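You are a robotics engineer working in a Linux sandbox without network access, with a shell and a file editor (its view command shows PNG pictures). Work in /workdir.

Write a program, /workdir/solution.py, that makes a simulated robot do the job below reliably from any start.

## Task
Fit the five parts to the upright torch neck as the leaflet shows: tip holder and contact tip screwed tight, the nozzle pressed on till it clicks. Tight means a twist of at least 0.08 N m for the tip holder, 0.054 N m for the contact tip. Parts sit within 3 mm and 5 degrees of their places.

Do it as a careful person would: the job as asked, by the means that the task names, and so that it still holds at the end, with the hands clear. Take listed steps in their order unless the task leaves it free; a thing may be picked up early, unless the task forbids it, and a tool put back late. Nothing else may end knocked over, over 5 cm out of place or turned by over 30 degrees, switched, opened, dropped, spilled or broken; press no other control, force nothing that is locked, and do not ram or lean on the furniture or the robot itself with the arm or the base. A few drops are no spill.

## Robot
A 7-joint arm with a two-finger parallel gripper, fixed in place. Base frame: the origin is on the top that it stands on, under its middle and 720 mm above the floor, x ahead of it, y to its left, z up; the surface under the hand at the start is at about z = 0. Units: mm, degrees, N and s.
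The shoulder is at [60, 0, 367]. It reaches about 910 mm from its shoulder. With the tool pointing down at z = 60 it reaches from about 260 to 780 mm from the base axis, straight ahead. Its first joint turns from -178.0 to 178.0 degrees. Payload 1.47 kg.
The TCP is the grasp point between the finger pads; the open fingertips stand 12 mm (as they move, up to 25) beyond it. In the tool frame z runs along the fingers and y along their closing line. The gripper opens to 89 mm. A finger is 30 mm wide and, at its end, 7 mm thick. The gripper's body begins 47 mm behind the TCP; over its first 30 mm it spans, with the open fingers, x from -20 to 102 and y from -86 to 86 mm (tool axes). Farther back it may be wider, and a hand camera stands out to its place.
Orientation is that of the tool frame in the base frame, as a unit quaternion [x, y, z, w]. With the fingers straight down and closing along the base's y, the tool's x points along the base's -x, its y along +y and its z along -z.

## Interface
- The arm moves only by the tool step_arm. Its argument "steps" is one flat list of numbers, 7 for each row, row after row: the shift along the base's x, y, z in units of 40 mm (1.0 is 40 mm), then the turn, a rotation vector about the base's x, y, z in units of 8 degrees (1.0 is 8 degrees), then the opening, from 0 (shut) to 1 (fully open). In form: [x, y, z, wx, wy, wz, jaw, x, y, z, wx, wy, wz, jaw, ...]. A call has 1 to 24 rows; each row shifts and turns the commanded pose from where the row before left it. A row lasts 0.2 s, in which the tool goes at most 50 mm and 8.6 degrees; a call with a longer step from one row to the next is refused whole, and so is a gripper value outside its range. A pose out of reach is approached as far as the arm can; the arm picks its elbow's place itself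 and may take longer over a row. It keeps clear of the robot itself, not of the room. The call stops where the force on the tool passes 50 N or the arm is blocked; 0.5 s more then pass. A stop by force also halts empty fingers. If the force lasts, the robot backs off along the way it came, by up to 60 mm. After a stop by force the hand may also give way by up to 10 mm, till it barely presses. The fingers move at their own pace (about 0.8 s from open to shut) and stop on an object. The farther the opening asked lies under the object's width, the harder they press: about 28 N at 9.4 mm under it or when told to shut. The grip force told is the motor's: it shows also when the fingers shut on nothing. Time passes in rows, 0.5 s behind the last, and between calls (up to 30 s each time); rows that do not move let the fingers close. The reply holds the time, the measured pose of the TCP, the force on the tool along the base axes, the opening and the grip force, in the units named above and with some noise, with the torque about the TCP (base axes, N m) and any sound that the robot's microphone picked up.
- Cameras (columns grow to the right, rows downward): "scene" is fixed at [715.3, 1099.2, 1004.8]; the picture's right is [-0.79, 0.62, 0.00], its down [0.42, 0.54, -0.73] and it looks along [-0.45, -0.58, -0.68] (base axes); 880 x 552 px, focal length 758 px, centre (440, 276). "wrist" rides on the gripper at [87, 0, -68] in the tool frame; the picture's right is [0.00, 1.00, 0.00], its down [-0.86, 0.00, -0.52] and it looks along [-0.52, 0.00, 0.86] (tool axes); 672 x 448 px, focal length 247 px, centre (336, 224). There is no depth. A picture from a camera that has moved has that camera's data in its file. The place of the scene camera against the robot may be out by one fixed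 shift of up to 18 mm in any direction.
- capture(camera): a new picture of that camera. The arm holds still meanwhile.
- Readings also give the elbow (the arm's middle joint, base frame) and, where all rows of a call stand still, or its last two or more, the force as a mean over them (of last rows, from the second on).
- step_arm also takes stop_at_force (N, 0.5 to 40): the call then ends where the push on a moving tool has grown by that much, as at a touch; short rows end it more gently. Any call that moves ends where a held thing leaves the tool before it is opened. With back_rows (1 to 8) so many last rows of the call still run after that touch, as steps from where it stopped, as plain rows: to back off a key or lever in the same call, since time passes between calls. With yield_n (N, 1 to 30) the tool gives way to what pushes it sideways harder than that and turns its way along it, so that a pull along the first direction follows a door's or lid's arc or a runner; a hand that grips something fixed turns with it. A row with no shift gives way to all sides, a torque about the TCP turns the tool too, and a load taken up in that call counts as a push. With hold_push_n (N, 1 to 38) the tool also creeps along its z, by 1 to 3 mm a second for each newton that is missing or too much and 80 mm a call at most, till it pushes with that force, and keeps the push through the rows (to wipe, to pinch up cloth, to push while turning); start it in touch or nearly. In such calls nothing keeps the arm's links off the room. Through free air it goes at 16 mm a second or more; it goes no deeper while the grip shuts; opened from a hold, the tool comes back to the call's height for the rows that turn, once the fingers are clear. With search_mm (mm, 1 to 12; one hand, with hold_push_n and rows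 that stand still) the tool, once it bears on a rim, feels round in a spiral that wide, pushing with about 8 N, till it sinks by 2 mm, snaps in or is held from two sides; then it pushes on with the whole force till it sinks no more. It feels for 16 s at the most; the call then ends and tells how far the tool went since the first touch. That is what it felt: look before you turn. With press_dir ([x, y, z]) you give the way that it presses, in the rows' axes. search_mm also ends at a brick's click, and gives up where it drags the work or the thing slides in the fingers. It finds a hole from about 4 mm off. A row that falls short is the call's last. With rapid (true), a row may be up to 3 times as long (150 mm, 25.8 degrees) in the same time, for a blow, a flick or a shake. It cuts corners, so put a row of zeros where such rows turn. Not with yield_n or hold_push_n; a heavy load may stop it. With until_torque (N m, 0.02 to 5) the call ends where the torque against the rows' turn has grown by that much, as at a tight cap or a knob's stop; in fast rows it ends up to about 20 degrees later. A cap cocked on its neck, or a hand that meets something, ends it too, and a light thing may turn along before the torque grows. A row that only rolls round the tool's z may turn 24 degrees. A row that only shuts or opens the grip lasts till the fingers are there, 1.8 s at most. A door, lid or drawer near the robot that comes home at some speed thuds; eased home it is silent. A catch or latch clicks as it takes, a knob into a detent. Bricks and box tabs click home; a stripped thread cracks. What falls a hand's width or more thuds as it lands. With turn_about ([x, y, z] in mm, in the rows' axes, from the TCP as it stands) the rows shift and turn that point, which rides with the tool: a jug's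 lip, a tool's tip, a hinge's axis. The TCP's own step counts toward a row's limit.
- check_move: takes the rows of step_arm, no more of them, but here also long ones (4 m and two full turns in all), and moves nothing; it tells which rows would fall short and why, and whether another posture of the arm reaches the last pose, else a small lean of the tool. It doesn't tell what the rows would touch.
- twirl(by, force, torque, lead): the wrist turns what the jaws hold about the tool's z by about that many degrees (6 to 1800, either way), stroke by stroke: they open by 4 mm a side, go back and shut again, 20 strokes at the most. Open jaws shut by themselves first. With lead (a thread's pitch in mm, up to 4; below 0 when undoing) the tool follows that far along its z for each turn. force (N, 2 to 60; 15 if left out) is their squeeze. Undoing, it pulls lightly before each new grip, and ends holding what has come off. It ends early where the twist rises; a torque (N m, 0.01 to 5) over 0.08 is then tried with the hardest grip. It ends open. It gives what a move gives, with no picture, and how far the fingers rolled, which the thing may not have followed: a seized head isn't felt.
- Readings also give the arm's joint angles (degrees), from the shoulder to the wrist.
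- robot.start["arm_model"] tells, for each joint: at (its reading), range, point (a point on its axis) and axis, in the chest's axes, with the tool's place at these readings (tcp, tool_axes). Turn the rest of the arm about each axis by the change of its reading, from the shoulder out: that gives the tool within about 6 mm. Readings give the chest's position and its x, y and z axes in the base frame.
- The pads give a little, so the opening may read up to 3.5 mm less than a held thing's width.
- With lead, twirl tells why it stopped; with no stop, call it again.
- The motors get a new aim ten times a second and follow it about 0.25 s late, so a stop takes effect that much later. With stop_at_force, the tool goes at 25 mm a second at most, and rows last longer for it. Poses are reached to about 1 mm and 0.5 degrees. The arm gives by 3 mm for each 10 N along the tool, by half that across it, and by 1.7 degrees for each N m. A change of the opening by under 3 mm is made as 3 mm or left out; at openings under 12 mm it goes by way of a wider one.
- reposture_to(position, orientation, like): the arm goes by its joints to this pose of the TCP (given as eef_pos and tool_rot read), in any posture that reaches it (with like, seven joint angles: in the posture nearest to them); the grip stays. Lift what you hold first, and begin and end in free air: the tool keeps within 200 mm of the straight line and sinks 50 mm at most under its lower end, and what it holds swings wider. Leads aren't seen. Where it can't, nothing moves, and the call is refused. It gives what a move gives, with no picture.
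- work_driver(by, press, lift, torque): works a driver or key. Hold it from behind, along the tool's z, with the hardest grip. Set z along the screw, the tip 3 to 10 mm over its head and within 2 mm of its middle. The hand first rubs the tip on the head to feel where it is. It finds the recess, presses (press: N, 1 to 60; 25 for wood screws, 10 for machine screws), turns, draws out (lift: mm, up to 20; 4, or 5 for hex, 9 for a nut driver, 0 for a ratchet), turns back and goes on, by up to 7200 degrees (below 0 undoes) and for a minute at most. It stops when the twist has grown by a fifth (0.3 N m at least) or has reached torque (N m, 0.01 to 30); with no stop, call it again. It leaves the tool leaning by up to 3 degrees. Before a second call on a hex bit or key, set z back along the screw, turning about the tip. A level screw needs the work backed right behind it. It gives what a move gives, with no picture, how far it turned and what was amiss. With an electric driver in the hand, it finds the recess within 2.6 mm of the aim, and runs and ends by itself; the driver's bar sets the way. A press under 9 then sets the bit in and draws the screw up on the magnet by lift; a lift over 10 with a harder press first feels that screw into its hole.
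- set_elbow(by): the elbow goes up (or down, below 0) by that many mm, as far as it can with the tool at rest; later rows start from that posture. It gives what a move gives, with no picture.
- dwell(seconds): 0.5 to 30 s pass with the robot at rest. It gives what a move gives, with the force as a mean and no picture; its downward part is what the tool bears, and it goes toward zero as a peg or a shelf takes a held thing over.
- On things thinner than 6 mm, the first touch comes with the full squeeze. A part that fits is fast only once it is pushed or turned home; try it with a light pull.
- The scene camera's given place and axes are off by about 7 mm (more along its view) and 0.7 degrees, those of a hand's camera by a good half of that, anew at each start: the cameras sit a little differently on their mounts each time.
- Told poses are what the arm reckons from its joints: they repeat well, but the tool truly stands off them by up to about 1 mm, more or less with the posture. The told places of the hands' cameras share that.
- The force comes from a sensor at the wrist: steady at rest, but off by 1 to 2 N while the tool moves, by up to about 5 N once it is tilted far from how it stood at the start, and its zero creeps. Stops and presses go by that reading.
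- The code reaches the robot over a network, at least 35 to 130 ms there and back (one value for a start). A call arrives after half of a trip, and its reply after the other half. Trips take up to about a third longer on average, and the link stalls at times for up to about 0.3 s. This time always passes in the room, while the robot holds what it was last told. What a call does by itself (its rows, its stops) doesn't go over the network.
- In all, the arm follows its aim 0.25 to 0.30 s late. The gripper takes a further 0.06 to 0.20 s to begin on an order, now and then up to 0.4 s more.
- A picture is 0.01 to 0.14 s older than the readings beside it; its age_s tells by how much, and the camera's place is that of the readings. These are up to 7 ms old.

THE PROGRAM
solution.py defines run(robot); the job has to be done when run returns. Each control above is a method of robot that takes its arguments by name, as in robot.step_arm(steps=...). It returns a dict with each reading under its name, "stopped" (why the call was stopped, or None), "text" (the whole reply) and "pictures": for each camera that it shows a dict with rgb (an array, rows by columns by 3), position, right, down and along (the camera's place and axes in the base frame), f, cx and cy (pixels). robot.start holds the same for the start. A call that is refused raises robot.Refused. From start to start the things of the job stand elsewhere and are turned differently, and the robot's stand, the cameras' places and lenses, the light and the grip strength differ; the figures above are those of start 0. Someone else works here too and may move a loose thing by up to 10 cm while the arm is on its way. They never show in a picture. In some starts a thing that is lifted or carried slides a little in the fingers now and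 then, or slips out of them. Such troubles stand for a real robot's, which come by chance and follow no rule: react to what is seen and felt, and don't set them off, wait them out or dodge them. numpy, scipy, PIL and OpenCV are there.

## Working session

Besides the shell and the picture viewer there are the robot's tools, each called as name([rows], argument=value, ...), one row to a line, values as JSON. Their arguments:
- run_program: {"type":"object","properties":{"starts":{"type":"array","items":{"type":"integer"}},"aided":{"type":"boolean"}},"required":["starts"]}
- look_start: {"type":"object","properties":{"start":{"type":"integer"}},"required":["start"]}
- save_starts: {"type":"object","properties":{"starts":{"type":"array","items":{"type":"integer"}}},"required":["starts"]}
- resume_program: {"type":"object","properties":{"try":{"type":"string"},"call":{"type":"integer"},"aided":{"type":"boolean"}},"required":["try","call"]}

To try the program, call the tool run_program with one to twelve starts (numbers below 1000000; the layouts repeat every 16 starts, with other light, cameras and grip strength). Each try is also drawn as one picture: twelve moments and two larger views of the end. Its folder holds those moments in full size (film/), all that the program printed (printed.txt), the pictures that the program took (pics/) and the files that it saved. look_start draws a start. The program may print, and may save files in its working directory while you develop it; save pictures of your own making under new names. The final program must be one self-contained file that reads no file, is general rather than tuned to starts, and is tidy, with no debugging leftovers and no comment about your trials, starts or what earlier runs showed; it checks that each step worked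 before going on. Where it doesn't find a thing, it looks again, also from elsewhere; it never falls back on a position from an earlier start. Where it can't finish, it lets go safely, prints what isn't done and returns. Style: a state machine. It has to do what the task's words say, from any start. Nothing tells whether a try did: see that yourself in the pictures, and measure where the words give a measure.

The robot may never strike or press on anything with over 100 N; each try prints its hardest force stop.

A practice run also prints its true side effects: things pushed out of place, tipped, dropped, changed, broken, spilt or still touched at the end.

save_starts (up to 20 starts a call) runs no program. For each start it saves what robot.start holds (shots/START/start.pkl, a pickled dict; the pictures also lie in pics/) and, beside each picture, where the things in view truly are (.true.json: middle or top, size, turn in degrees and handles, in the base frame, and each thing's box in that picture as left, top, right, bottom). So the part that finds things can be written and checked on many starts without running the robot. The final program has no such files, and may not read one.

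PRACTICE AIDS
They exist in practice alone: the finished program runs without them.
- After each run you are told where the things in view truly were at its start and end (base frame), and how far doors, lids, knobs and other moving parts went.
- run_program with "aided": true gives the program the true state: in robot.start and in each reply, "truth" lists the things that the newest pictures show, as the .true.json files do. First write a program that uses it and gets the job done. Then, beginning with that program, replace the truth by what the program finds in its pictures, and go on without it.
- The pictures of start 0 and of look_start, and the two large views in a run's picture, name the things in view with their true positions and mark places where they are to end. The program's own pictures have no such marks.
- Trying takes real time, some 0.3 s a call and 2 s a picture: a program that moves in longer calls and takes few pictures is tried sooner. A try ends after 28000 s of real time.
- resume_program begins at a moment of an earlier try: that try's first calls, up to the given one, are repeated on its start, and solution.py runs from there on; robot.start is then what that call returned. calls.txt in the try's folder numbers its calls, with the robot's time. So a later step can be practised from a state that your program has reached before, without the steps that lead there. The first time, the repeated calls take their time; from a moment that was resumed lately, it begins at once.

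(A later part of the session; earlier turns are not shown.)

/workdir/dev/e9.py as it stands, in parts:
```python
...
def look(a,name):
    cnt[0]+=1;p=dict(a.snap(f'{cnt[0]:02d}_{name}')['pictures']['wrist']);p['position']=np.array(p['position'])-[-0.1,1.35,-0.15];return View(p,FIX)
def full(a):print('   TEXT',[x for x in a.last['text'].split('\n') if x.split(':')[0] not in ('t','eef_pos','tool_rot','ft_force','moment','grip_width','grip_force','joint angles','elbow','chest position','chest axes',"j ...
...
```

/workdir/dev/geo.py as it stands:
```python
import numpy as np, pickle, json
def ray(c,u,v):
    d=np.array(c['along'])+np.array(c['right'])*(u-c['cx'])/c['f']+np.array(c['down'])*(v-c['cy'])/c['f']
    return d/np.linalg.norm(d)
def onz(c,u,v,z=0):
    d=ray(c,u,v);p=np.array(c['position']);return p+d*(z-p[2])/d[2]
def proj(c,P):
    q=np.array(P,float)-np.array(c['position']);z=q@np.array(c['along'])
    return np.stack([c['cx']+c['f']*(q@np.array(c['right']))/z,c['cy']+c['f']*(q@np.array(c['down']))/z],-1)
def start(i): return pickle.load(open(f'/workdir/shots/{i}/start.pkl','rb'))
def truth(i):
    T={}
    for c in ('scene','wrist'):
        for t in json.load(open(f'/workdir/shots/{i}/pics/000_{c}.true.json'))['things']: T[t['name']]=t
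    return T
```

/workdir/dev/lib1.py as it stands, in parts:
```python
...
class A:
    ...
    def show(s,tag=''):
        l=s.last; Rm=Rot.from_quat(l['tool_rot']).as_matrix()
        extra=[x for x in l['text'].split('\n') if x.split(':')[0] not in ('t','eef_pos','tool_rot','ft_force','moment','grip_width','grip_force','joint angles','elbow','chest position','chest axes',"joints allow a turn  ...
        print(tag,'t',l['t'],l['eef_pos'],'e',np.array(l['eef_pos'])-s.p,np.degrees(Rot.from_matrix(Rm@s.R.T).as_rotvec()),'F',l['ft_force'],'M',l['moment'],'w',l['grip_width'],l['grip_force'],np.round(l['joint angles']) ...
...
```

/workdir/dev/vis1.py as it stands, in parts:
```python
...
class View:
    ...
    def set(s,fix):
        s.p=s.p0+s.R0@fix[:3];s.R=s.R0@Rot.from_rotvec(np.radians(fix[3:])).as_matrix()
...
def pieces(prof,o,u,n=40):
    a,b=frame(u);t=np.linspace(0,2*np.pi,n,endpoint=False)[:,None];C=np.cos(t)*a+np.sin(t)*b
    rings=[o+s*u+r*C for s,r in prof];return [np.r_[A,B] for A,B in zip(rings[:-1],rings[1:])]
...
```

View /workdir/pics/a.png

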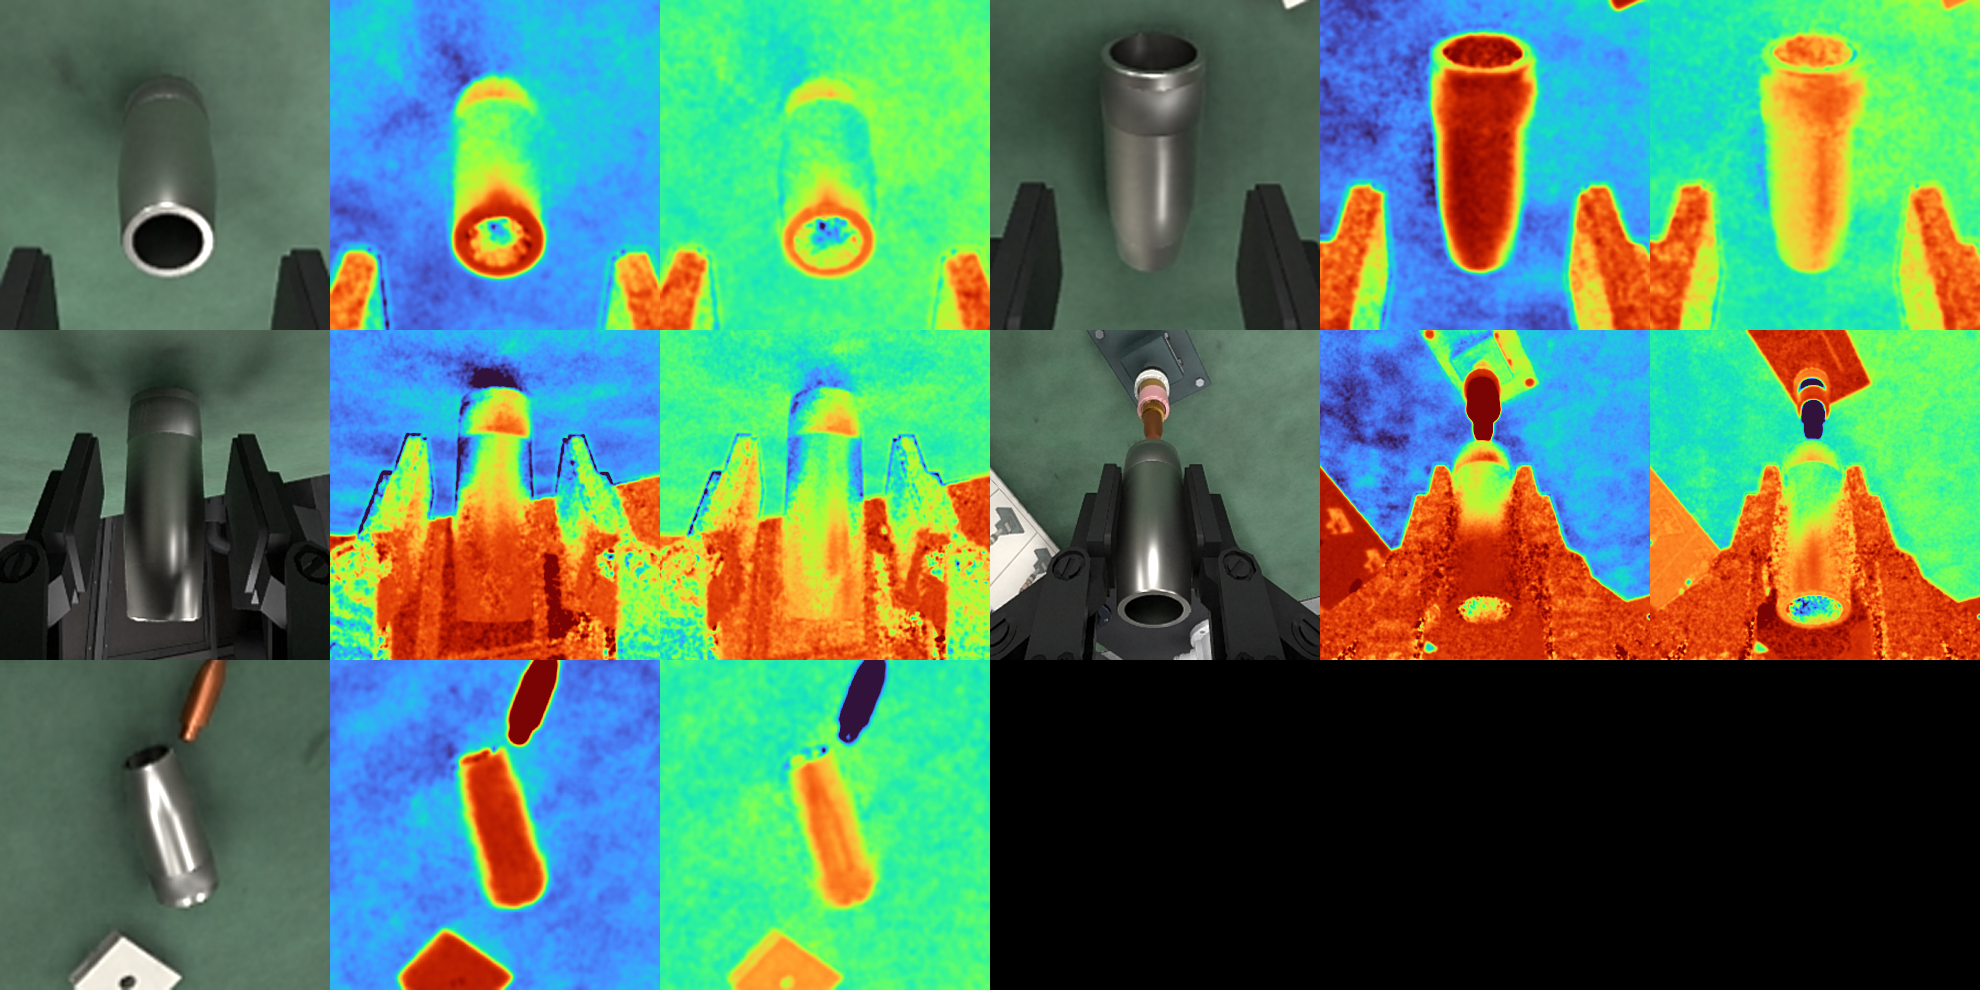

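```bash
mkdir -p /workdir/dev/src; cd /workdir/dev/src; cat > 1_base.py <<'E'
"""Builds up a welding torch's head: ring, tip holder, diffuser, contact tip and nozzle.

Lengths are in mm, angles in degrees, forces in N and twists in N m, all in the base frame.
"""
import functools
import itertools
from typing import NamedTuple

import cv2
import numpy as np
from scipy.optimize import least_squares
from scipy.spatial.transform import Rotation

UP = np.array([0.0, 0.0, 1.0])


class Setback(Exception):
    """A step did not go as planned; the job may go on after a fresh look."""


# ---------------------------------------------------------------- geometry

def level(heading):
    """The level unit vector with this heading."""
    return np.array([np.cos(np.radians(heading)), np.sin(np.radians(heading)), 0.0])


def heading_of(vector):
    return float(np.degrees(np.arctan2(vector[1], vector[0])))


def at_height(point, z):
    return np.array([point[0], point[1], z], float)


def turn(rotvec):
    return Rotation.from_rotvec(rotvec, degrees=True).as_matrix()


def unit(vectors):
    return vectors / (np.linalg.norm(vectors, axis=-1, keepdims=True) + 1e-9)


def across(axis):
    """Two unit vectors square to the axis; the first one is level."""
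    first = unit(np.cross(UP, axis)) if abs(axis[2]) < 0.999 else unit(np.cross([0, 1.0, 0], axis))
    return first, np.cross(axis, first)


@functools.lru_cache(maxsize=4096)
def tool(heading, tilt=0.0, roll=0.0):
    """Fingers down, the camera looking toward `heading`; `tilt` raises the camera."""
    return turn([0, 0, heading]) @ turn([roll, 0, 0]) @ turn([0, 180 + tilt, 0])


def box_points(box, spacing):
    """Points on the faces of the box (x0, x1, y0, y1, z0, z1)."""
    ticks = [np.linspace(a, b, int(np.ceil((b - a) / spacing)) + 1) for a, b in zip(box[::2], box[1::2])]
    points = np.array(list(itertools.product(*ticks)))
    return points[((points == box[::2]) | (points == box[1::2])).any(1)]


def box_distance(points, box):
    gaps = np.maximum(np.array(box[::2]) - points, points - np.array(box[1::2]))
    return np.linalg.norm(np.maximum(gaps, 0), axis=-1) + np.minimum(gaps.max(-1), 0)


def post_distance(points, centre, radius, top):
    side = np.hypot(points[..., 0] - centre[0], points[..., 1] - centre[1]) - radius
    above = points[..., 2] - top
    return np.hypot(np.maximum(side, 0), np.maximum(above, 0)) + np.minimum(np.maximum(side, above), 0)


# ---------------------------------------------------------------- the parts

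class Pose(NamedTuple):
    """A round thing's middle, and its axis from the end that goes down to the end that goes up."""
    centre: np.ndarray
    axis: np.ndarray

    @property
    def lying(self):
        return abs(self.axis[2]) < 0.7

    @property
    def upright(self):
        return self.axis[2] >= 0.7

    def reversed(self):
        return Pose(self.centre, -self.axis)


class Part(NamedTuple):
    name: str
    colour: str
    pieces: tuple           # convex stretches of the outline, as (height, radius) pairs
    bore: float = 0.0       # radius of the hole that one can see through
    two_way: bool = False   # either end may go down
    grip: tuple = (0, 0)    # the stretch that the pads can hold
    hold: float = 0.0       # the TCP over the lower end, when held from above
    rim: float = 0.0        # height at which the lower end meets the torch when it is off centre
    seat: float = 0.0       # height at which the lower end comes to rest
    home: float = 0.0       # height of the lower end when it is fitted
    pitch: float = 0.0      # of its thread
    twist: float = 0.0      # that it is tightened with

    @property
    def length(self):
        return self.pieces[-1][-1][0]

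    @property
    def radius(self):
        return max(radius for piece in self.pieces for _, radius in piece)

    def standing(self, place, floor=0.0):
        return Pose(at_height(place, floor + self.length / 2), UP)

    def circle(self, pose, height, radius, count=36):
        first, second = across(pose.axis)
        angles = np.linspace(0, 2 * np.pi, count, endpoint=False)[:, None]
        middle = pose.centre + (height - self.length / 2) * pose.axis
        return middle + radius * (np.cos(angles) * first + np.sin(angles) * second)

    def solids(self, pose, count=36):
        """One cloud of points for each convex piece."""
        return [np.concatenate([self.circle(pose, *ring, count) for ring in piece]) for piece in self.pieces]


RING = Part("insulating ring", "white", (((0, 14), (12, 14)),), bore=11.3, two_way=True,
            grip=(0, 12), hold=27, rim=111, seat=85, home=85)
HOLDER = Part("tip holder", "brass", (((0, 7.2), (0.8, 7.9), (28, 7.9)),), bore=4,
              grip=(0, 28), hold=33, rim=120, seat=115.5, home=111, pitch=1.5, twist=0.12)
DIFFUSER = Part("gas diffuser", "pink", (((0, 11), (20, 11)),), bore=8.5, two_way=True,
                grip=(0, 20), hold=28, rim=139, seat=111, home=111)
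TIP = Part("contact tip", "copper", (((0, 3.1), (0.6, 3.6), (7, 3.6)), ((6.2, 5.9), (24.5, 5.9), (33, 3.8))),
           grip=(6.2, 24.5), hold=35, rim=139, seat=136.5, home=132.8, pitch=1.25, twist=0.085)
NOZZLE = Part("gas nozzle", "steel", (((0, 13), (1, 14), (44, 14), (72, 11)),), bore=9,
              grip=(0, 44), hold=42, rim=131, seat=105, home=97)
PARTS = (RING, HOLDER, DIFFUSER, TIP, NOZZLE)

NECK = Part("torch neck", "brass", (((0, 10.8), (25, 10.8), (26, 9.9)), ((25, 4.5), (34, 4.5), (35, 3.6))),
            home=85)
PLATE = (-60, 60, -45, 45, -10, 6)
PEDESTAL = (-26, 26, -27, 27, 0, 43)
PLATFORM = (-140, 137, -118, 222, 66, 101)
LEAFLET_HALF_WIDTH, LEAFLET_FOOT, LEAFLET_RIDGE, LEAFLET_HEIGHT = 210, 96, -47, 265


# ---------------------------------------------------------------- the robot's shape

LINKS = np.array([[60, 0, 367], [60, 0, 367], [60, 0, 660], [112.5, 0, 660],
                  [35, 0, 1002.5], [35, 0, 1002.5], [-41, 0, 1099.5], [-41, 0, 1249.3]])
SHOULDER = LINKS[0]
LOWEST = np.array([-170, -110, -170, 5, -170, -85, -166.0])
HIGHEST = np.array([170, 112, 170, 160, 170, 170, 166.0])
FULL_OPENING = 89.0
PAD_HALF_WIDTH = 15.0
CAMERA_PLACE = np.array([87.0, 0.0, -68.0])


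def forward(joints):
    """Places and frames of the seven joints and of the tool, for rows of joint angles."""
    angles = np.radians(joints)
    frame, place = np.tile(np.eye(3), (len(angles), 1, 1)), np.tile(SHOULDER, (len(angles), 1))
    places, frames = np.empty((len(angles), 8, 3)), np.empty((len(angles), 8, 3, 3))
    for j in range(7):
        cos, sin = np.cos(angles[:, j, None]), np.sin(angles[:, j, None])
        a, b = (2, 0) if j % 2 else (0, 1)
        frame[:, :, a], frame[:, :, b] = (cos * frame[:, :, a] + sin * frame[:, :, b],
                                          cos * frame[:, :, b] - sin * frame[:, :, a])
        places[:, j], frames[:, j] = place, frame
        place = place + frame @ (LINKS[j + 1] - LINKS[j])
    places[:, 7], frames[:, 7] = place, frame * [-1, -1, 1]
    return places, frames


def inverse(positions, rotations, seeds):
    """Joint angles near the seeds for these tool poses, and which of them were reached."""
    joints = np.array(seeds, float)
    ease = np.tile([1, 1, 0.3, 1, 1, 1, 1.0], (len(joints), 1))
    pinned = np.zeros(joints.shape, bool)
    for _ in range(45):
        places, frames = forward(joints)
        slip = Rotation.from_matrix(rotations @ frames[:, 7].transpose(0, 2, 1)).as_rotvec()
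        error = np.c_[(positions - places[:, 7]) / 300, slip]
        size = np.linalg.norm(error, axis=1)
        if size.max() < 1e-4:
            break
        axes = np.stack([frames[:, j, :, 1 if j % 2 else 2] for j in range(7)], 1)
        weight = np.where(pinned, 0.02, ease)
        rates = np.concatenate([np.cross(axes, places[:, 7:] - places[:, :7]) / 300, axes], 2) * weight[..., None]
        damped = rates.transpose(0, 2, 1) @ rates + np.eye(6) * (1e-4 + 0.02 * size ** 2)[:, None, None]
        step = np.degrees(rates @ np.linalg.solve(damped, error[..., None]))[..., 0] * weight
        joints += step * np.minimum(1, 25 / (abs(step).max(1, keepdims=True) + 1e-9))
        pinned[:, :6] = ((joints < LOWEST) | (joints > HIGHEST))[:, :6]
        joints[:, :6] = np.clip(joints, LOWEST, HIGHEST)[:, :6]
    joints[:, 6] = (joints[:, 6] + 180) % 360 - 180
    return joints, (size < 2e-3) & (abs(joints[:, 6]) < HIGHEST[6])


def seed_postures(positions, rotations):
    """Five ways to hold the wrist for each pose, as starting points for `inverse`."""
    seeds = np.array([[heading_of(position - SHOULDER), 25, 0, 120, roll, bend, 0]
                      for position in positions
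                      for roll, bend in ((0, 30), (85, 65), (-85, 65), (150, 30), (-150, 30))], float)
    missing = forward(seeds)[1][:, 7].transpose(0, 2, 1) @ np.repeat(rotations, 5, 0)
    seeds[:, 6] = np.degrees(np.arctan2(missing[:, 1, 0] - missing[:, 0, 1], missing[:, 0, 0] + missing[:, 1, 1]))
    return seeds


def awkwardness(joints):
    """How far these postures are from an upright elbow and from easy joint angles."""
    strain = np.maximum(abs(joints[:, [3, 4, 6]]) - [150, 125, 140], 0) @ [0.6, 0.15, 0.3]
    return 0.3 * abs(joints[:, 2]) + 0.03 * abs(joints[:, 4]) + 0.1 * np.maximum(-joints[:, 5], 0) + strain


def arm_balls(joints):
    """Middles and radii of balls that cover the forearm and the wrist."""
    places, frames = forward(joints)
    forearm = [places[:, 4] - back * frames[:, 4, :, 2] for back in (0, 70, 140, 210, 280)]
    wrist = [places[:, 6] - back * frames[:, 6, :, 2] for back in (0, 50, 97)]
    return np.stack(forearm + wrist + [places[:, 3]], 1), np.array([85, 85, 75, 60, 60, 46, 48, 56, 85])


def fingertip(opening):
    """How far the fingertips stand beyond the TCP."""
    return np.sqrt(55 ** 2 - (opening / 2 - 9) ** 2) - 29.9


def finger_boxes(opening):
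    half, end = opening / 2, fingertip(opening)
    boxes = [(-15, 15, half, half + 7.5, end - 20, end),
             (-15, 15, half, half + 13, end - 38, end - 20),
             (-17, 17, half + 1, half + 25, end - 52, end - 38),
             (-17, 17, min(half + 5, 10), half + 40, -90, end - 52)]
    return boxes + [(x0, x1, -y1, -y0, z0, z1) for x0, x1, y0, y1, z0, z1 in boxes]


@functools.lru_cache(maxsize=None)
def hand_points(opening):
    """Points on the hand in tool axes, and the extra room that each is to be given."""
    fingers = [box_points(box, 7.5 if box[5] > -5 else 14) for box in finger_boxes(opening)]
    body = [box_points(box, 24) for box in ((-22, 22, -55, 55, -90, -52), (-38, 38, -50, 50, -150, -90),
                                            (68, 102, -18, 18, -90, -47))]
    points = np.concatenate(fingers + body)
    return points, np.where(points[:, 2] < -45, 5.0, 0.0)


E
cat > 2_vision.py <<'E'
# ---------------------------------------------------------------- pictures

def blur(image, sigma):
    return cv2.GaussianBlur(image, (0, 0), sigma)


def ramp(values, zero, one):
    return np.clip((values - zero) / (one - zero), 0, 1)


def sample(image, pixels):
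    """The image at these (column, row) places; 0 outside it."""
    flat = np.clip(pixels, -1e4, 1e4).astype(np.float32).reshape(-1, 2)
    grid = np.resize(flat, (len(flat) // 512 + 1, 512, 2))
    values = cv2.remap(image, grid, None, cv2.INTER_LINEAR).reshape((-1,) + image.shape[2:])
    return values[:len(flat)].reshape(pixels.shape[:-1] + image.shape[2:])


def fill_hull(image, pixels, value=1):
    hull = cv2.convexHull(np.round(np.clip(pixels, -2e4, 2e4) * 16).astype(np.int32))
    cv2.fillConvexPoly(image, hull, value, shift=4)


def grow(mask, reach):
    kernel = cv2.getStructuringElement(cv2.MORPH_ELLIPSE, (2 * reach + 1,) * 2)
    return cv2.dilate(mask.astype(np.uint8), kernel) > 0


class View:
    """A picture with its camera. Colours are judged against the bench's green."""

    def __init__(self, picture):
        self.rgb = picture["rgb"].astype(np.float32)
        self.focal = picture["f"]
        self.middle = np.array([picture["cx"], picture["cy"]]) - 0.5
        self.told_place = np.array(picture["position"], float)
        self.told_axes = Rotation.from_matrix(np.c_[picture["right"], picture["down"], picture["along"]]).as_matrix()
        self.place, self.axes = self.told_place, self.told_axes
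        self.seen = np.ones(self.rgb.shape[:2], np.float32)

        log = np.log(blur(self.rgb, 0.7) + 4)
        red, blue = log[..., 0] - log[..., 1], log[..., 2] - log[..., 1]
        green = (red < -0.12) & (blue < -0.08) & (self.rgb[..., 1] > 40)
        if green.mean() < 0.02:
            raise Setback("the bench is not in the picture")
        red, blue = red - np.median(red[green]), blue - np.median(blue[green])
        light = log[..., 1] - np.median(log[..., 1][green])
        copper = ramp(red + 0.45 * blue, 0.26, 0.34)
        grey = ramp(red, 0.42, 0.36) * ramp(blue, -0.09, -0.03) * ramp(blue - red, 0.05, 0.0)
        self.colours = {
            "bench": ramp(abs(blur(red, 1)), 0.11, 0.07) * ramp(abs(blur(blue, 1)), 0.10, 0.06),
            "plate": ramp(blue - red, -0.02, 0.03) * ramp(blue, 0.07, 0.12) * ramp(light, 0.4, 0.2),
            "white": grey * ramp(red, 0.09, 0.15) * ramp(light, -0.4, -0.1),
            "steel": grey * ramp(red, 0.05, 0.11),
            "pink": ramp(red, 0.31, 0.39) * ramp(blue, 0.0, 0.06),
            "brass": ramp(blue, -0.14, -0.26) * ramp(red, 0.05, 0.15) * (1 - copper),
            "copper": ramp(red, 0.25, 0.4) * ramp(blue, 0.05, -0.01) * copper,
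        }

    def correct(self, mount, offset):
        """Applies the camera's error on its mount (shift and turn) and its offset in the base frame."""
        self.place = self.told_place - offset + self.told_axes @ mount[:3]
        self.axes = self.told_axes @ turn(mount[3:])

    def project(self, points):
        local = (points - self.place) @ self.axes
        return self.middle + self.focal * local[..., :2] / np.maximum(local[..., 2:], 0.01)

    def lift(self, pixels, z=0.0):
        flat = (np.asarray(pixels, float) - self.middle) / self.focal
        rays = np.concatenate([flat, np.ones(flat.shape[:-1] + (1,))], -1) @ self.axes.T
        return self.place + rays * (z - self.place[2]) / rays[..., 2:]

    def scale(self, point):
        """Pixels per mm at this point."""
        return self.focal / max((point - self.place) @ self.axes[:, 2], 1)

    def hide(self, solids):
        """Marks the pixels that show these convex clouds of points as telling nothing."""
        mask = np.zeros(self.seen.shape, np.uint8)
        for points in solids:
            ahead = points[(points - self.place) @ self.axes[:, 2] > 5]
            if len(ahead):
                fill_hull(mask, self.project(ahead))
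        self.seen[grow(mask, 2)] = 0

    def shows(self, colour, points):
        """How much each point is seen in this colour, and how much it is seen at all."""
        pixels = self.project(points)
        seen = sample(self.seen, pixels)
        return sample(self.colours[colour], pixels) * seen, seen

    def share(self, colour, points):
        hits, seen = self.shows(colour, points)
        return hits.sum() / max(seen.sum(), 0.3 * seen.size)


def calibrate(views, centre, offset):
    """The wrist camera's error on its mount: with it, the bench's grain lines up in all views."""
    ticks = np.arange(-280.0, 280.0)
    grid = np.stack(np.meshgrid(ticks + centre[0], ticks + centre[1], [0.0]), -1)[:, :, 0]
    mount, half = np.zeros(6), 24

    def grain(view):
        pixels = view.project(grid)
        bench = ~grow(view.colours["bench"] * view.seen < 0.3, 2)
        valid = (~grow(sample(bench.astype(np.float32), pixels) < 0.99, 3)).astype(np.float32)
        shade = sample(np.log(view.rgb.mean(2) + 4), pixels) * valid
        fine, coarse = (blur(shade, sigma) / (blur(valid, sigma) + 1e-6) for sigma in (1.2, 5))
        return np.clip((fine - coarse) * valid, -0.05, 0.05), valid

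    def vertex(before, top, after):
        return 0.5 * (before - after) / (before + after - 2 * top - 1e-9)

    def match(first, second, reach):
        overlap = cv2.blur(first[1] * second[1], (2 * half + 1,) * 2)
        wide = half + reach
        for y, x in itertools.product(range(wide, len(ticks) - wide, 32), repeat=2):
            if overlap[y, x] > 0.85:
                fit = cv2.matchTemplate(second[0][y - wide:y + wide + 1, x - wide:x + wide + 1],
                                        first[0][y - half:y + half + 1, x - half:x + half + 1], cv2.TM_CCOEFF_NORMED)
                _, top, _, (i, j) = cv2.minMaxLoc(fit)
                if top > 0.35 and 0 < min(i, j) and max(i, j) < 2 * reach:
                    shift = [i - reach + vertex(*fit[j, i - 1:i + 2]), j - reach + vertex(*fit[j - 1:j + 2, i]), 0]
                    yield grid[y, x], grid[y, x] + shift

    def gaps(trial, pairs):
        for view in views:
            view.correct(trial, offset)
        misses = [(a.lift(in_a) - b.lift(in_b))[:, :2].ravel() for a, in_a, b, in_b in pairs]
        return np.concatenate(misses + [trial / [30, 30, 30, 3, 3, 3]])

    for reach in (24, 5, 3):
        gaps(mount, [])
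        grains, pairs = [grain(view) for view in views], []
        for i, j in itertools.combinations(range(len(views)), 2):
            twins = np.array(list(match(grains[i], grains[j], reach)))
            if len(twins):
                pairs.append((views[i], views[i].project(twins[:, 0]), views[j], views[j].project(twins[:, 1])))
        for loss, scale in (("soft_l1", 1.0), ("cauchy", 0.5)):
            mount = least_squares(gaps, mount, loss=loss, f_scale=scale, args=(pairs,)).x
    misses = abs(gaps(mount, pairs))
    if len(misses) < 100 or np.median(misses) > 0.6:
        raise Setback("the wrist camera's pictures do not line up")
    return mount


# ---------------------------------------------------------------- finding round things

def match(view, part, poses, reach):
    """Slides the part's shape over the picture, up to `reach` from each pose; gives the best score and pose."""
    evidence = (2 * view.colours[part.colour] - 1) * view.seen
    best = (-1.0, poses[0])
    for pose in poses:
        scale, anchor = view.scale(pose.centre), view.project(pose.centre)
        if not ((anchor > 0) & (anchor < 2 * view.middle)).all() or scale > 6:
            continue
        solids = [view.project(points) - anchor for points in part.solids(pose, 20)]
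        band, slide = max(2, round(3 * scale)), int(reach * scale) + 1
        half = np.ceil(abs(np.concatenate(solids)).max(0)).astype(int) + band + 1
        inside, near, far = np.zeros((3, 2 * half[1] + 1, 2 * half[0] + 1), np.uint8)
        for pixels in solids:
            fill_hull(inside, pixels * (1 - 0.4 / np.linalg.norm(pixels, axis=1, keepdims=True)) + half)
        around = grow(inside, band) & (inside == 0)
        if part.bore:
            for mask, height in ((near, 0), (far, part.length)):
                fill_hull(mask, view.project(part.circle(pose, height, part.bore, 20)) - anchor + half)
        solid = inside > near * far
        pattern = (solid / max(solid.sum(), 1) - around / around.sum()).astype(np.float32) / 2
        shift = np.float32([[1, 0, 0], [0, 1, 0]])
        shift[:, 2] = half + slide - anchor
        scores = cv2.matchTemplate(cv2.warpAffine(evidence, shift, (2 * (half + slide) + 1).tolist()),
                                   pattern, cv2.TM_CCORR)
        _, score, _, where = cv2.minMaxLoc(scores)
        if score > best[0]:
            best = (score, Pose(view.lift(anchor + where - slide, pose.centre[2]), pose.axis))
    return best


def contour(view, part, pose):
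    """Points of the part that lie on its outline in the picture, with the outward directions there."""
    solids = part.solids(pose)
    shapes = [view.project(points).astype(np.float32) for points in solids]
    hulls = [cv2.convexHull(shape, returnPoints=False)[:, 0] for shape in shapes]
    points, normals = [], []
    for k, hull in enumerate(hulls):
        loop = np.r_[hull, hull[0]]
        steps = np.diff(shapes[k][loop], axis=0)
        path = np.r_[0, np.cumsum(np.linalg.norm(steps, axis=1))]
        stops = np.arange(0.5, path[-1], max(1.5, path[-1] / 120))
        found = np.stack([np.interp(stops, path, column) for column in solids[k][loop].T], 1)
        outward = unit(steps[np.searchsorted(path, stops) - 1][:, ::-1] * [1, -1])
        keep = np.ones(len(found), bool)
        for other in set(range(len(hulls))) - {k}:
            keep &= [cv2.pointPolygonTest(shapes[other][hulls[other]], tuple(pixel), True) < -1
                     for pixel in view.project(found).tolist()]
        points.append(found[keep])
        normals.append(outward[keep])
    return np.concatenate(points), np.concatenate(normals)


def edge_offsets(view, pixels, normals):
    """How far outward of each pixel the colour changes, whatever the shading; NaN where it doesn't."""
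    steps = np.arange(-4, 4.01, 0.25)
    lines = pixels[:, None] + steps[:, None] * normals[:, None]
    sideways = (normals[:, ::-1] * [1, -1])[:, None]
    colours = sum(sample(view.rgb, lines + k * sideways) for k in (-1, 0, 1)) / 3
    colours = np.concatenate([colours, np.full(lines.shape[:2] + (1,), 8.0)], 2)
    inner, outer = unit(colours[:, :5].mean(1)), colours[:, -5:].mean(1)
    change = outer - inner * (outer * inner).sum(1, keepdims=True)
    contrast = (change ** 2).sum(1)
    mix = np.clip((colours * change[:, None]).sum(2) / (contrast[:, None] + 1e-6), -0.3, 1.3)[:, 4:-4]
    k = np.minimum(np.cumsum(mix - 0.5, 1).argmin(1), mix.shape[1] - 2)
    before, after = mix[np.arange(len(k)), k], mix[np.arange(len(k)), k + 1]
    offsets = steps[4 + k] + 0.25 * np.clip((0.5 - before) / np.maximum(after - before, 1e-6), 0, 1)
    return np.where((contrast > 6) & (abs(offsets) < 2.8), offsets, np.nan)


def refine(views, part, pose, freedoms):
    """Fits the part's outline to the pictures' edges; gives the pose and the misfit (0 to 1).

    Each freedom is a shift and a turn (six numbers), about as large as the pose may be out that way.
    """
    freedoms = np.array(freedoms, float)
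    moved = np.zeros(len(freedoms))
    for tolerance in (1.0, 0.7, 0.5, 0.35, 0.3, 0.3):
        rates, misses = [], []
        for view in views:
            points, normals = contour(view, part, pose)
            pixels, scale = view.project(points), view.scale(pose.centre)
            seen = sample(view.seen, pixels + 3 * normals) > 0.99
            motion = freedoms[:, None, :3] + np.cross(np.radians(freedoms[:, None, 3:]), points - pose.centre)
            rate = ((view.project(points + 0.01 * motion) - pixels) * normals).sum(2).T * 100
            rates.append(rate[seen] / scale)
            misses.append(edge_offsets(view, pixels, normals)[seen] / scale)
        rates, misses = np.concatenate(rates), np.nan_to_num(np.concatenate(misses), nan=1e3)
        weights = 1 / (1 + (misses / tolerance) ** 2) ** 2
        step = np.linalg.solve(rates.T * weights @ rates + np.eye(len(moved)), rates.T @ (weights * misses) - moved)
        moved += step
        pose = Pose(pose.centre + step @ freedoms[:, :3], turn(step @ freedoms[:, 3:]) @ pose.axis)
    return pose, (float(np.minimum(abs(misses), 1).mean()) if len(misses) > 20 else 1.0)


def band_contrast(view, pose):
    """Above 0 where the tip holder's dark band is at the pose's lower end."""
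    def yellow(heights):
        shades = []
        for height in heights:
            points = HOLDER.circle(pose, height, HOLDER.radius)
            outward = unit(points - points.mean(0))
            facing = (unit(view.place - points) * outward).sum(1)
            colour = np.log(sample(view.rgb, view.project(points[facing > 0.6 * facing.max()])) + 4)
            shades.append(np.mean(colour[:, 0] - colour[:, 2]) if len(colour) else 0.0)
        return min(shades)

    heights = np.arange(2, 4.1, 0.5)
    return yellow(HOLDER.length - heights) - yellow(heights)


def spot_neck(view):
    """The likeliest place of the neck in a picture (brass over a dark plate on green), with a score."""
    _, _, stats, middles = cv2.connectedComponentsWithStats(grow(view.colours["brass"] * view.seen > 0.5, 1).view(np.uint8))
    ways = np.array([level(heading) for heading in range(0, 360, 10)])
    best = (0.0, None)
    for pixel in middles[1:][stats[1:, 4] > 25]:
        place = at_height(view.lift(pixel, 104), 0)
        if 200 < np.linalg.norm((place - SHOULDER)[:2]) < 850 and (place - view.place) @ view.axes[:, 2] > 0:
            plate = view.share("plate", np.r_[place + 30 * ways, place + 42 * ways] + 6 * UP)
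            score = plate * view.share("bench", np.r_[place + 85 * ways, place + 100 * ways])
            best = max(best, (score, place), key=lambda entry: entry[0])
    return best


def climb(score, start, steps):
    """Pattern search for the best of a few parameters, with steps that halve."""
    best, steps = np.array(start, float), np.array(steps, float)
    moves = np.array(list(itertools.product((0, -1, 1), repeat=len(best))))
    for _ in range(4):
        for _ in range(6):
            choice = int(np.argmax(score(best + moves * steps)))
            best = best + moves[choice] * steps
            if choice == 0:
                break
        steps /= 2
    return best


def placed(points, placings):
    """The points as they lie for each row of (x, y, heading)."""
    placings = np.atleast_2d(placings)
    turns = turn(np.outer(placings[:, 2], UP))
    return points @ turns.transpose(0, 2, 1) + (placings * [1, 1, 0])[:, None]


def fit_plate(views, neck):
    """(x, y, heading) of the stand's plate."""
    inside, outside = box_points((-56, 56, -41, 41, 6, 6), 4), box_points((-64, 64, -49, 49, 6, 6), 4)
    inside = inside[(abs(inside[:, 0]) == 56) | (abs(inside[:, 1]) == 41)]
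    outside = outside[(abs(outside[:, 0]) == 64) | (abs(outside[:, 1]) == 49)]

    def score(placings):
        return sum(view.shows("bench", placed(outside, placings))[0].mean(1)
                   - view.shows("bench", placed(inside, placings))[0].mean(1) for view in views)

    trials = np.array([[neck[0], neck[1], heading] for heading in range(0, 180, 3)])
    return climb(score, trials[score(trials).argmax()], (2, 2, 2))


def fit_leaflet(views, neck):
    """(x, y, heading that it faces) of the leaflet, or None where it isn't seen."""
    sideways, upward = np.meshgrid(np.arange(-246, 247, 12.0), np.arange(-0.13, 1.0, 0.04))
    sideways, upward = sideways.ravel(), upward.ravel()
    face = np.c_[LEAFLET_FOOT + upward * (LEAFLET_RIDGE - LEAFLET_FOOT), sideways,
                 np.maximum(upward, 0) * LEAFLET_HEIGHT]
    face[:, 0] -= np.minimum(upward, 0) * 150
    on_sheet = (abs(sideways) < LEAFLET_HALF_WIDTH) & (upward > 0)
    rim = (abs(sideways) > LEAFLET_HALF_WIDTH - 40) | (upward < 0.13)
    face, on_sheet = face[rim], on_sheet[rim]

    def score(placings):
        points = placed(face, placings)
        return sum((view.shows("white", points)[0] - view.shows("bench", points)[0]) @ np.where(on_sheet, 1, -1)
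                   for view in views) / len(face)

    trials = np.array([[*(neck + far * level(way))[:2], way + 180 + skew] for way in range(0, 360, 8)
                       for far in range(240, 520, 35) for skew in range(-45, 46, 15)])
    scores = np.concatenate([score(batch) for batch in np.array_split(trials, 10)])
    fits = np.array([climb(score, trial, (20, 20, 6)) for trial in trials[np.argsort(-scores)[:4]]])
    scores = score(fits)
    return fits[scores.argmax()] if scores.max() > 0.35 else None


E
cat > 3_room.py <<'E'
# ---------------------------------------------------------------- what is where

class Room:
    """The fixed things as simple solids, and the loose ones as layers that no picture has seen through."""
    CELL, REACH = 2.0, 520.0
    LAYERS = ((1.5, 10.0), (10.0, 16.0), (16.0, 22.0), (22.0, 30.0))   # height tested, and the layer's top

    def __init__(self):
        self.neck = self.plate = self.leaflet = self.cells = self.filled = self.fields = self.bench = None
        self.torch_top = NECK.home + NECK.length

    def local(self, points, placing):
        return (points - [placing[0], placing[1], 0]) @ turn([0, 0, placing[2]])

    def floor(self, place):
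        """The height of the surface at this place."""
        return PLATE[5] if box_distance(self.local(at_height(place, 0), self.plate), PLATE) < 0 else 0.0

    def fixed_solids(self):
        """Clouds of points for the fixed things that can stand between the camera and the bench."""
        solids = [box_points(PLATFORM, 40)]
        if self.leaflet is not None:
            wide, foot = LEAFLET_HALF_WIDTH + 8, LEAFLET_FOOT + 6
            ridge = np.linspace([LEAFLET_RIDGE, -wide, LEAFLET_HEIGHT], [LEAFLET_RIDGE, wide, LEAFLET_HEIGHT], 12)
            wedge = np.linspace(np.r_[ridge * [0, 1, 0] + [foot, 0, 0], ridge * [0, 1, 0] - [foot, 0, 0]],
                                np.r_[ridge, ridge], 8)
            solids.append(placed(wedge.reshape(-1, 3), self.leaflet)[0])
        return solids

    def torch_solids(self):
        pole = Part("", "", (((0, 14.5), (self.torch_top, 14.5)),))
        return [placed(box_points(PEDESTAL, 60), self.plate)[0]] + pole.solids(pole.standing(self.neck))

    def forget_loose_things(self):
        ticks = np.arange(-self.REACH, self.REACH, self.CELL)
        self.cells = np.stack(np.meshgrid(ticks + self.neck[0], ticks + self.neck[1], [0.0]), -1)[:, :, 0]
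        self.filled = np.ones((len(self.LAYERS),) + self.cells.shape[:2], bool)
        self.fields = None

    def carve(self, view):
        """Clears the cells through which the picture shows the bench or the plate."""
        on_plate = np.zeros(view.seen.shape, np.uint8)
        fill_hull(on_plate, view.project(placed(box_points(PLATE[:4] + (0, 6), 200), self.plate)[0]))
        bare = np.maximum(view.colours["bench"], grow(on_plate, 2) * view.colours["plate"]) * view.seen
        for layer, (height, _) in zip(self.filled, self.LAYERS):
            layer[layer] = sample(bare, view.project(self.cells[layer] + height * UP)) < 0.7
        self.filled = np.logical_and.accumulate(self.filled)
        self.fields = None

    def mark(self, place, radius, filled):
        self.filled[:, np.linalg.norm((self.cells - place)[..., :2], axis=2) < radius] = filled
        self.fields = None

    def leave_out(self, part, pose):
        """Takes the part that is being handled off the obstacles."""
        reach = part.length / 2 - part.radius / 2
        for step in np.linspace(-reach, reach, 9) if pose.lying else [0]:
            self.mark(pose.centre + step * pose.axis, 1.15 * part.radius + 5, False)

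    def loose_distance(self, points):
        if self.fields is None:
            specks = np.ones((2, 2), np.uint8)
            layers = [cv2.morphologyEx(layer.view(np.uint8), cv2.MORPH_OPEN, specks) for layer in self.filled]
            self.fields = [(cv2.distanceTransform(1 - layer, cv2.DIST_L2, 5) - 0.5) * self.CELL for layer in layers]
        where = (points - self.cells[0, 0])[..., :2] / self.CELL
        return np.min([np.hypot(np.maximum(sample(field, where), 0), np.maximum(points[..., 2] - top, 0))
                       for field, (_, top) in zip(self.fields, self.LAYERS)], 0)

    def distance(self, points):
        """From each point to the nearest thing other than the bench's top."""
        gaps = [box_distance(points, PLATFORM), post_distance(points, (0, 0), 125, 70),
                post_distance(points, SHOULDER, 80, 440), post_distance(points, (-85, 165), 50, 2000)]
        if self.leaflet is None:
            gaps.append(points[..., 2] - LEAFLET_HEIGHT)
        else:
            x, y, z = np.moveaxis(self.local(points, self.leaflet), -1, 0)
            slope = unit(np.array([LEAFLET_HEIGHT, LEAFLET_FOOT - LEAFLET_RIDGE]))
            gaps.append(np.max([slope[0] * (x - LEAFLET_FOOT) + slope[1] * z, -x - LEAFLET_FOOT,
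                                abs(y) - LEAFLET_HALF_WIDTH, z - LEAFLET_HEIGHT], 0) - 10)
        if self.plate is not None:
            local = self.local(points, self.plate)
            gaps += [box_distance(local, PLATE) + 1, box_distance(local, PEDESTAL),
                     post_distance(points, self.neck, 15, self.torch_top)]
        if self.filled is not None:
            gaps.append(self.loose_distance(points))
        return np.min(gaps, 0)

    def bench_area(self):
        """The cells inside the outline of all the bare bench that has been seen."""
        bare = ~grow(self.filled[0], 4)
        count, labels, stats, _ = cv2.connectedComponentsWithStats(bare.view(np.uint8))
        area = np.zeros(bare.shape, np.uint8)
        if count > 1:
            fill_hull(area, np.argwhere(labels == 1 + stats[1:, 4].argmax())[:, ::-1])
        return area > 0

    def resting_poses(self, part, place, headings):
        floor = self.floor(place)
        return [part.standing(place, floor)] + [Pose(at_height(place, floor + part.radius), level(heading))
                                                for heading in headings]

    def candidates(self, part, views):
        """Poses at which the views agree on something with the part's colour and shape, the best first."""
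        open_to = self.filled[0] & self.bench_area()
        points = self.cells[open_to] + min(part.radius, part.length / 2) * UP
        hits, seen = np.sum([view.shows(part.colour, points) for view in views], 0)
        votes = np.zeros(open_to.shape, np.float32)
        votes[open_to] = hits / np.maximum(seen, 1)
        votes, found = blur(votes, 0.7 * part.radius / self.CELL), []
        for _ in range(10):
            _, top, _, (column, row) = cv2.minMaxLoc(votes)
            if top < 0.06:
                break
            cv2.circle(votes, (column, row), int(24 / self.CELL), 0, -1)
            poses = self.resting_poses(part, self.cells[row, column], range(0, 180, 15))
            matches = sorted((match(view, part, poses, 10 + part.length / 4) for view in views),
                             key=lambda entry: -entry[0])
            found.append((np.mean([score for score, _ in matches[:2]]), matches[0][1]))
        return sorted(found, key=lambda entry: -entry[0])

    def identify(self, view, part, place, reach):
        """The part's pose near this place in a close view: (score, pose, how sure its way round is)."""
        score, pose = match(view, part, self.resting_poses(part, place, range(0, 360, 15)), reach)
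        if not pose.lying:
            return self.settle_ends(view, part, score, [pose, pose.reversed()])
        headings = heading_of(pose.axis) + np.arange(-9, 10, 3)
        ways = [match(view, part, self.resting_poses(part, pose.centre, headings + flip)[1:], 5) for flip in (0, 180)]
        return self.settle_ends(view, part, max(score for score, _ in ways), [pose for _, pose in ways])

    def fit(self, view, part, pose):
        """Sharpens a pose on the bench; next to the plate, the part may lean on its edge."""
        freedoms = [[5, 0, 0, 0, 0, 0], [0, 5, 0, 0, 0, 0]]
        if pose.lying:
            freedoms.append([0, 0, 0, 0, 0, 10])
            if self.touches_plate(part, pose):
                freedoms += [[0, 0, 2, 0, 0, 0], [0, 0, 0, *(8 * across(pose.axis)[0])]]
        return refine([view], part, pose, freedoms)

    def touches_plate(self, part, pose):
        spine = pose.centre + np.linspace(-0.5, 0.5, 9)[:, None] * part.length * pose.axis
        return box_distance(self.local(spine * [1, 1, 0], self.plate), PLATE).min() < 2

    def settle_ends(self, view, part, score, ways):
        (pose, misfit), (other, other_misfit) = (self.fit(view, part, way) for way in ways)
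        if part.two_way:
            return score, pose if pose.lying else Pose(pose.centre, UP), 1.0
        lead = band_contrast(view, pose) / 0.15 if part is HOLDER else (other_misfit - misfit) / 0.06
        return score, pose if lead > 0 else other, abs(lead)


E
cd /workdir; cat dev/src/[123]_*.py > dev/core.py; cat > dev/v1.py <<'E'
import sys,time;sys.path.insert(0,'dev')
from core import *
from geo import start,truth
np.set_printoptions(precision=2,suppress=True,linewidth=200)
for i in range(16):
    s=start(i);t=time.time()
    print(i,[spot_neck(View(s['pictures'][c])) for c in ('scene','wrist')],round(time.time()-t,2))
print(tool(0,0),tool(30,60))
import lib1;print(lib1.tool(30,60))
E
python dev/v1.py
```

```text
0 [(np.float32(0.85260546), array([149.41, 426.07,   0.  ])), (np.float32(0.8398931), array([153.71, 416.55,   0.  ]))] 0.09
1 [(np.float32(0.85598034), array([466.59, 169.22,   0.  ])), (np.float32(0.8680986), array([440.77, 155.18,   0.  ]))] 0.04
2 [(np.float32(0.8438946), array([397.38, 261.24,   0.  ])), (np.float32(0.9194235), array([426.47, 251.03,   0.  ]))] 0.04
3 [(np.float32(0.8346265), array([505.46, 218.07,   0.  ])), (np.float32(0.93736696), array([482.19, 207.73,   0.  ]))] 0.07
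4 [(np.float32(0.89459634), array([503.52, 197.18,   0.  ])), (np.float32(0.767863), array([481.13, 191.51,   0.  ]))] 0.04
5 [(np.float32(0.8665594), array([ 422.39, -263.58,    0.  ])), (np.float32(0.858619), array([ 418.32, -261.26,    0.  ]))] 0.04
6 [(np.float32(0.8443208), array([ 432.06, -261.17,    0.  ])), (np.float32(0.85259354), array([ 414.56, -261.68,    0.  ]))] 0.04
7 [(np.float32(0.8326652), array([220.45, 427.83,   0.  ])), (np.float32(0.81391615), array([196.21, 417.21,   0.  ]))] 0.04
8 [(np.float32(0.756803), array([274.91, 442.22,   0.  ])), (np.float32(0.8654383), array([241.51, 463.05,   0.  ]))] 0.04
9 [(np.float32(0.744778), array([275.98, 412.88,   0.  ])), (np.float32(0.70355153), array([257.94, 406.49,   0.  ]))] 0.04
10 [(np.float32(0.8317499), array([473.2 , 211.79,   0.  ])), (np.float32(0.81431276), array([480.84, 198.91,   0.  ]))] 0.04
11 [(np.float32(0.81505275), array([341.42, 345.22,   0.  ])), (np.float32(0.53063595), array([355.9 , 329.53,   0.  ]))] 0.04
12 [(np.float32(0.8888851), array([ 494.64, -199.26,    0.  ])), (np.float32(0.7973325), array([ 487.75, -205.29,    0.  ]))] 0.04
13 [(np.float32(0.85630435), array([ 488.28, -196.57,    0.  ])), (0.0, None)] 0.04
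14 [(np.float32(0.844192), array([441.35, 187.96,   0.  ])), (np.float32(0.7345782), array([440.78, 227.45,   0.  ]))] 0.04
15 [(np.float32(0.7593049), array([456.94, 259.69,   0.  ])), (np.float32(0.85258174), array([431.6 , 255.34,   0.  ]))] 0.04
[[-1.  0.  0.]
 [ 0.  1.  0.]
 [-0.  0. -1.]] [[-0.43 -0.5  -0.75]
 [-0.25  0.87 -0.43]
 [ 0.87  0.   -0.5 ]]
[[-0.43 -0.5  -0.75]
 [-0.25  0.87 -0.43]
 [ 0.87  0.   -0.5 ]]
```

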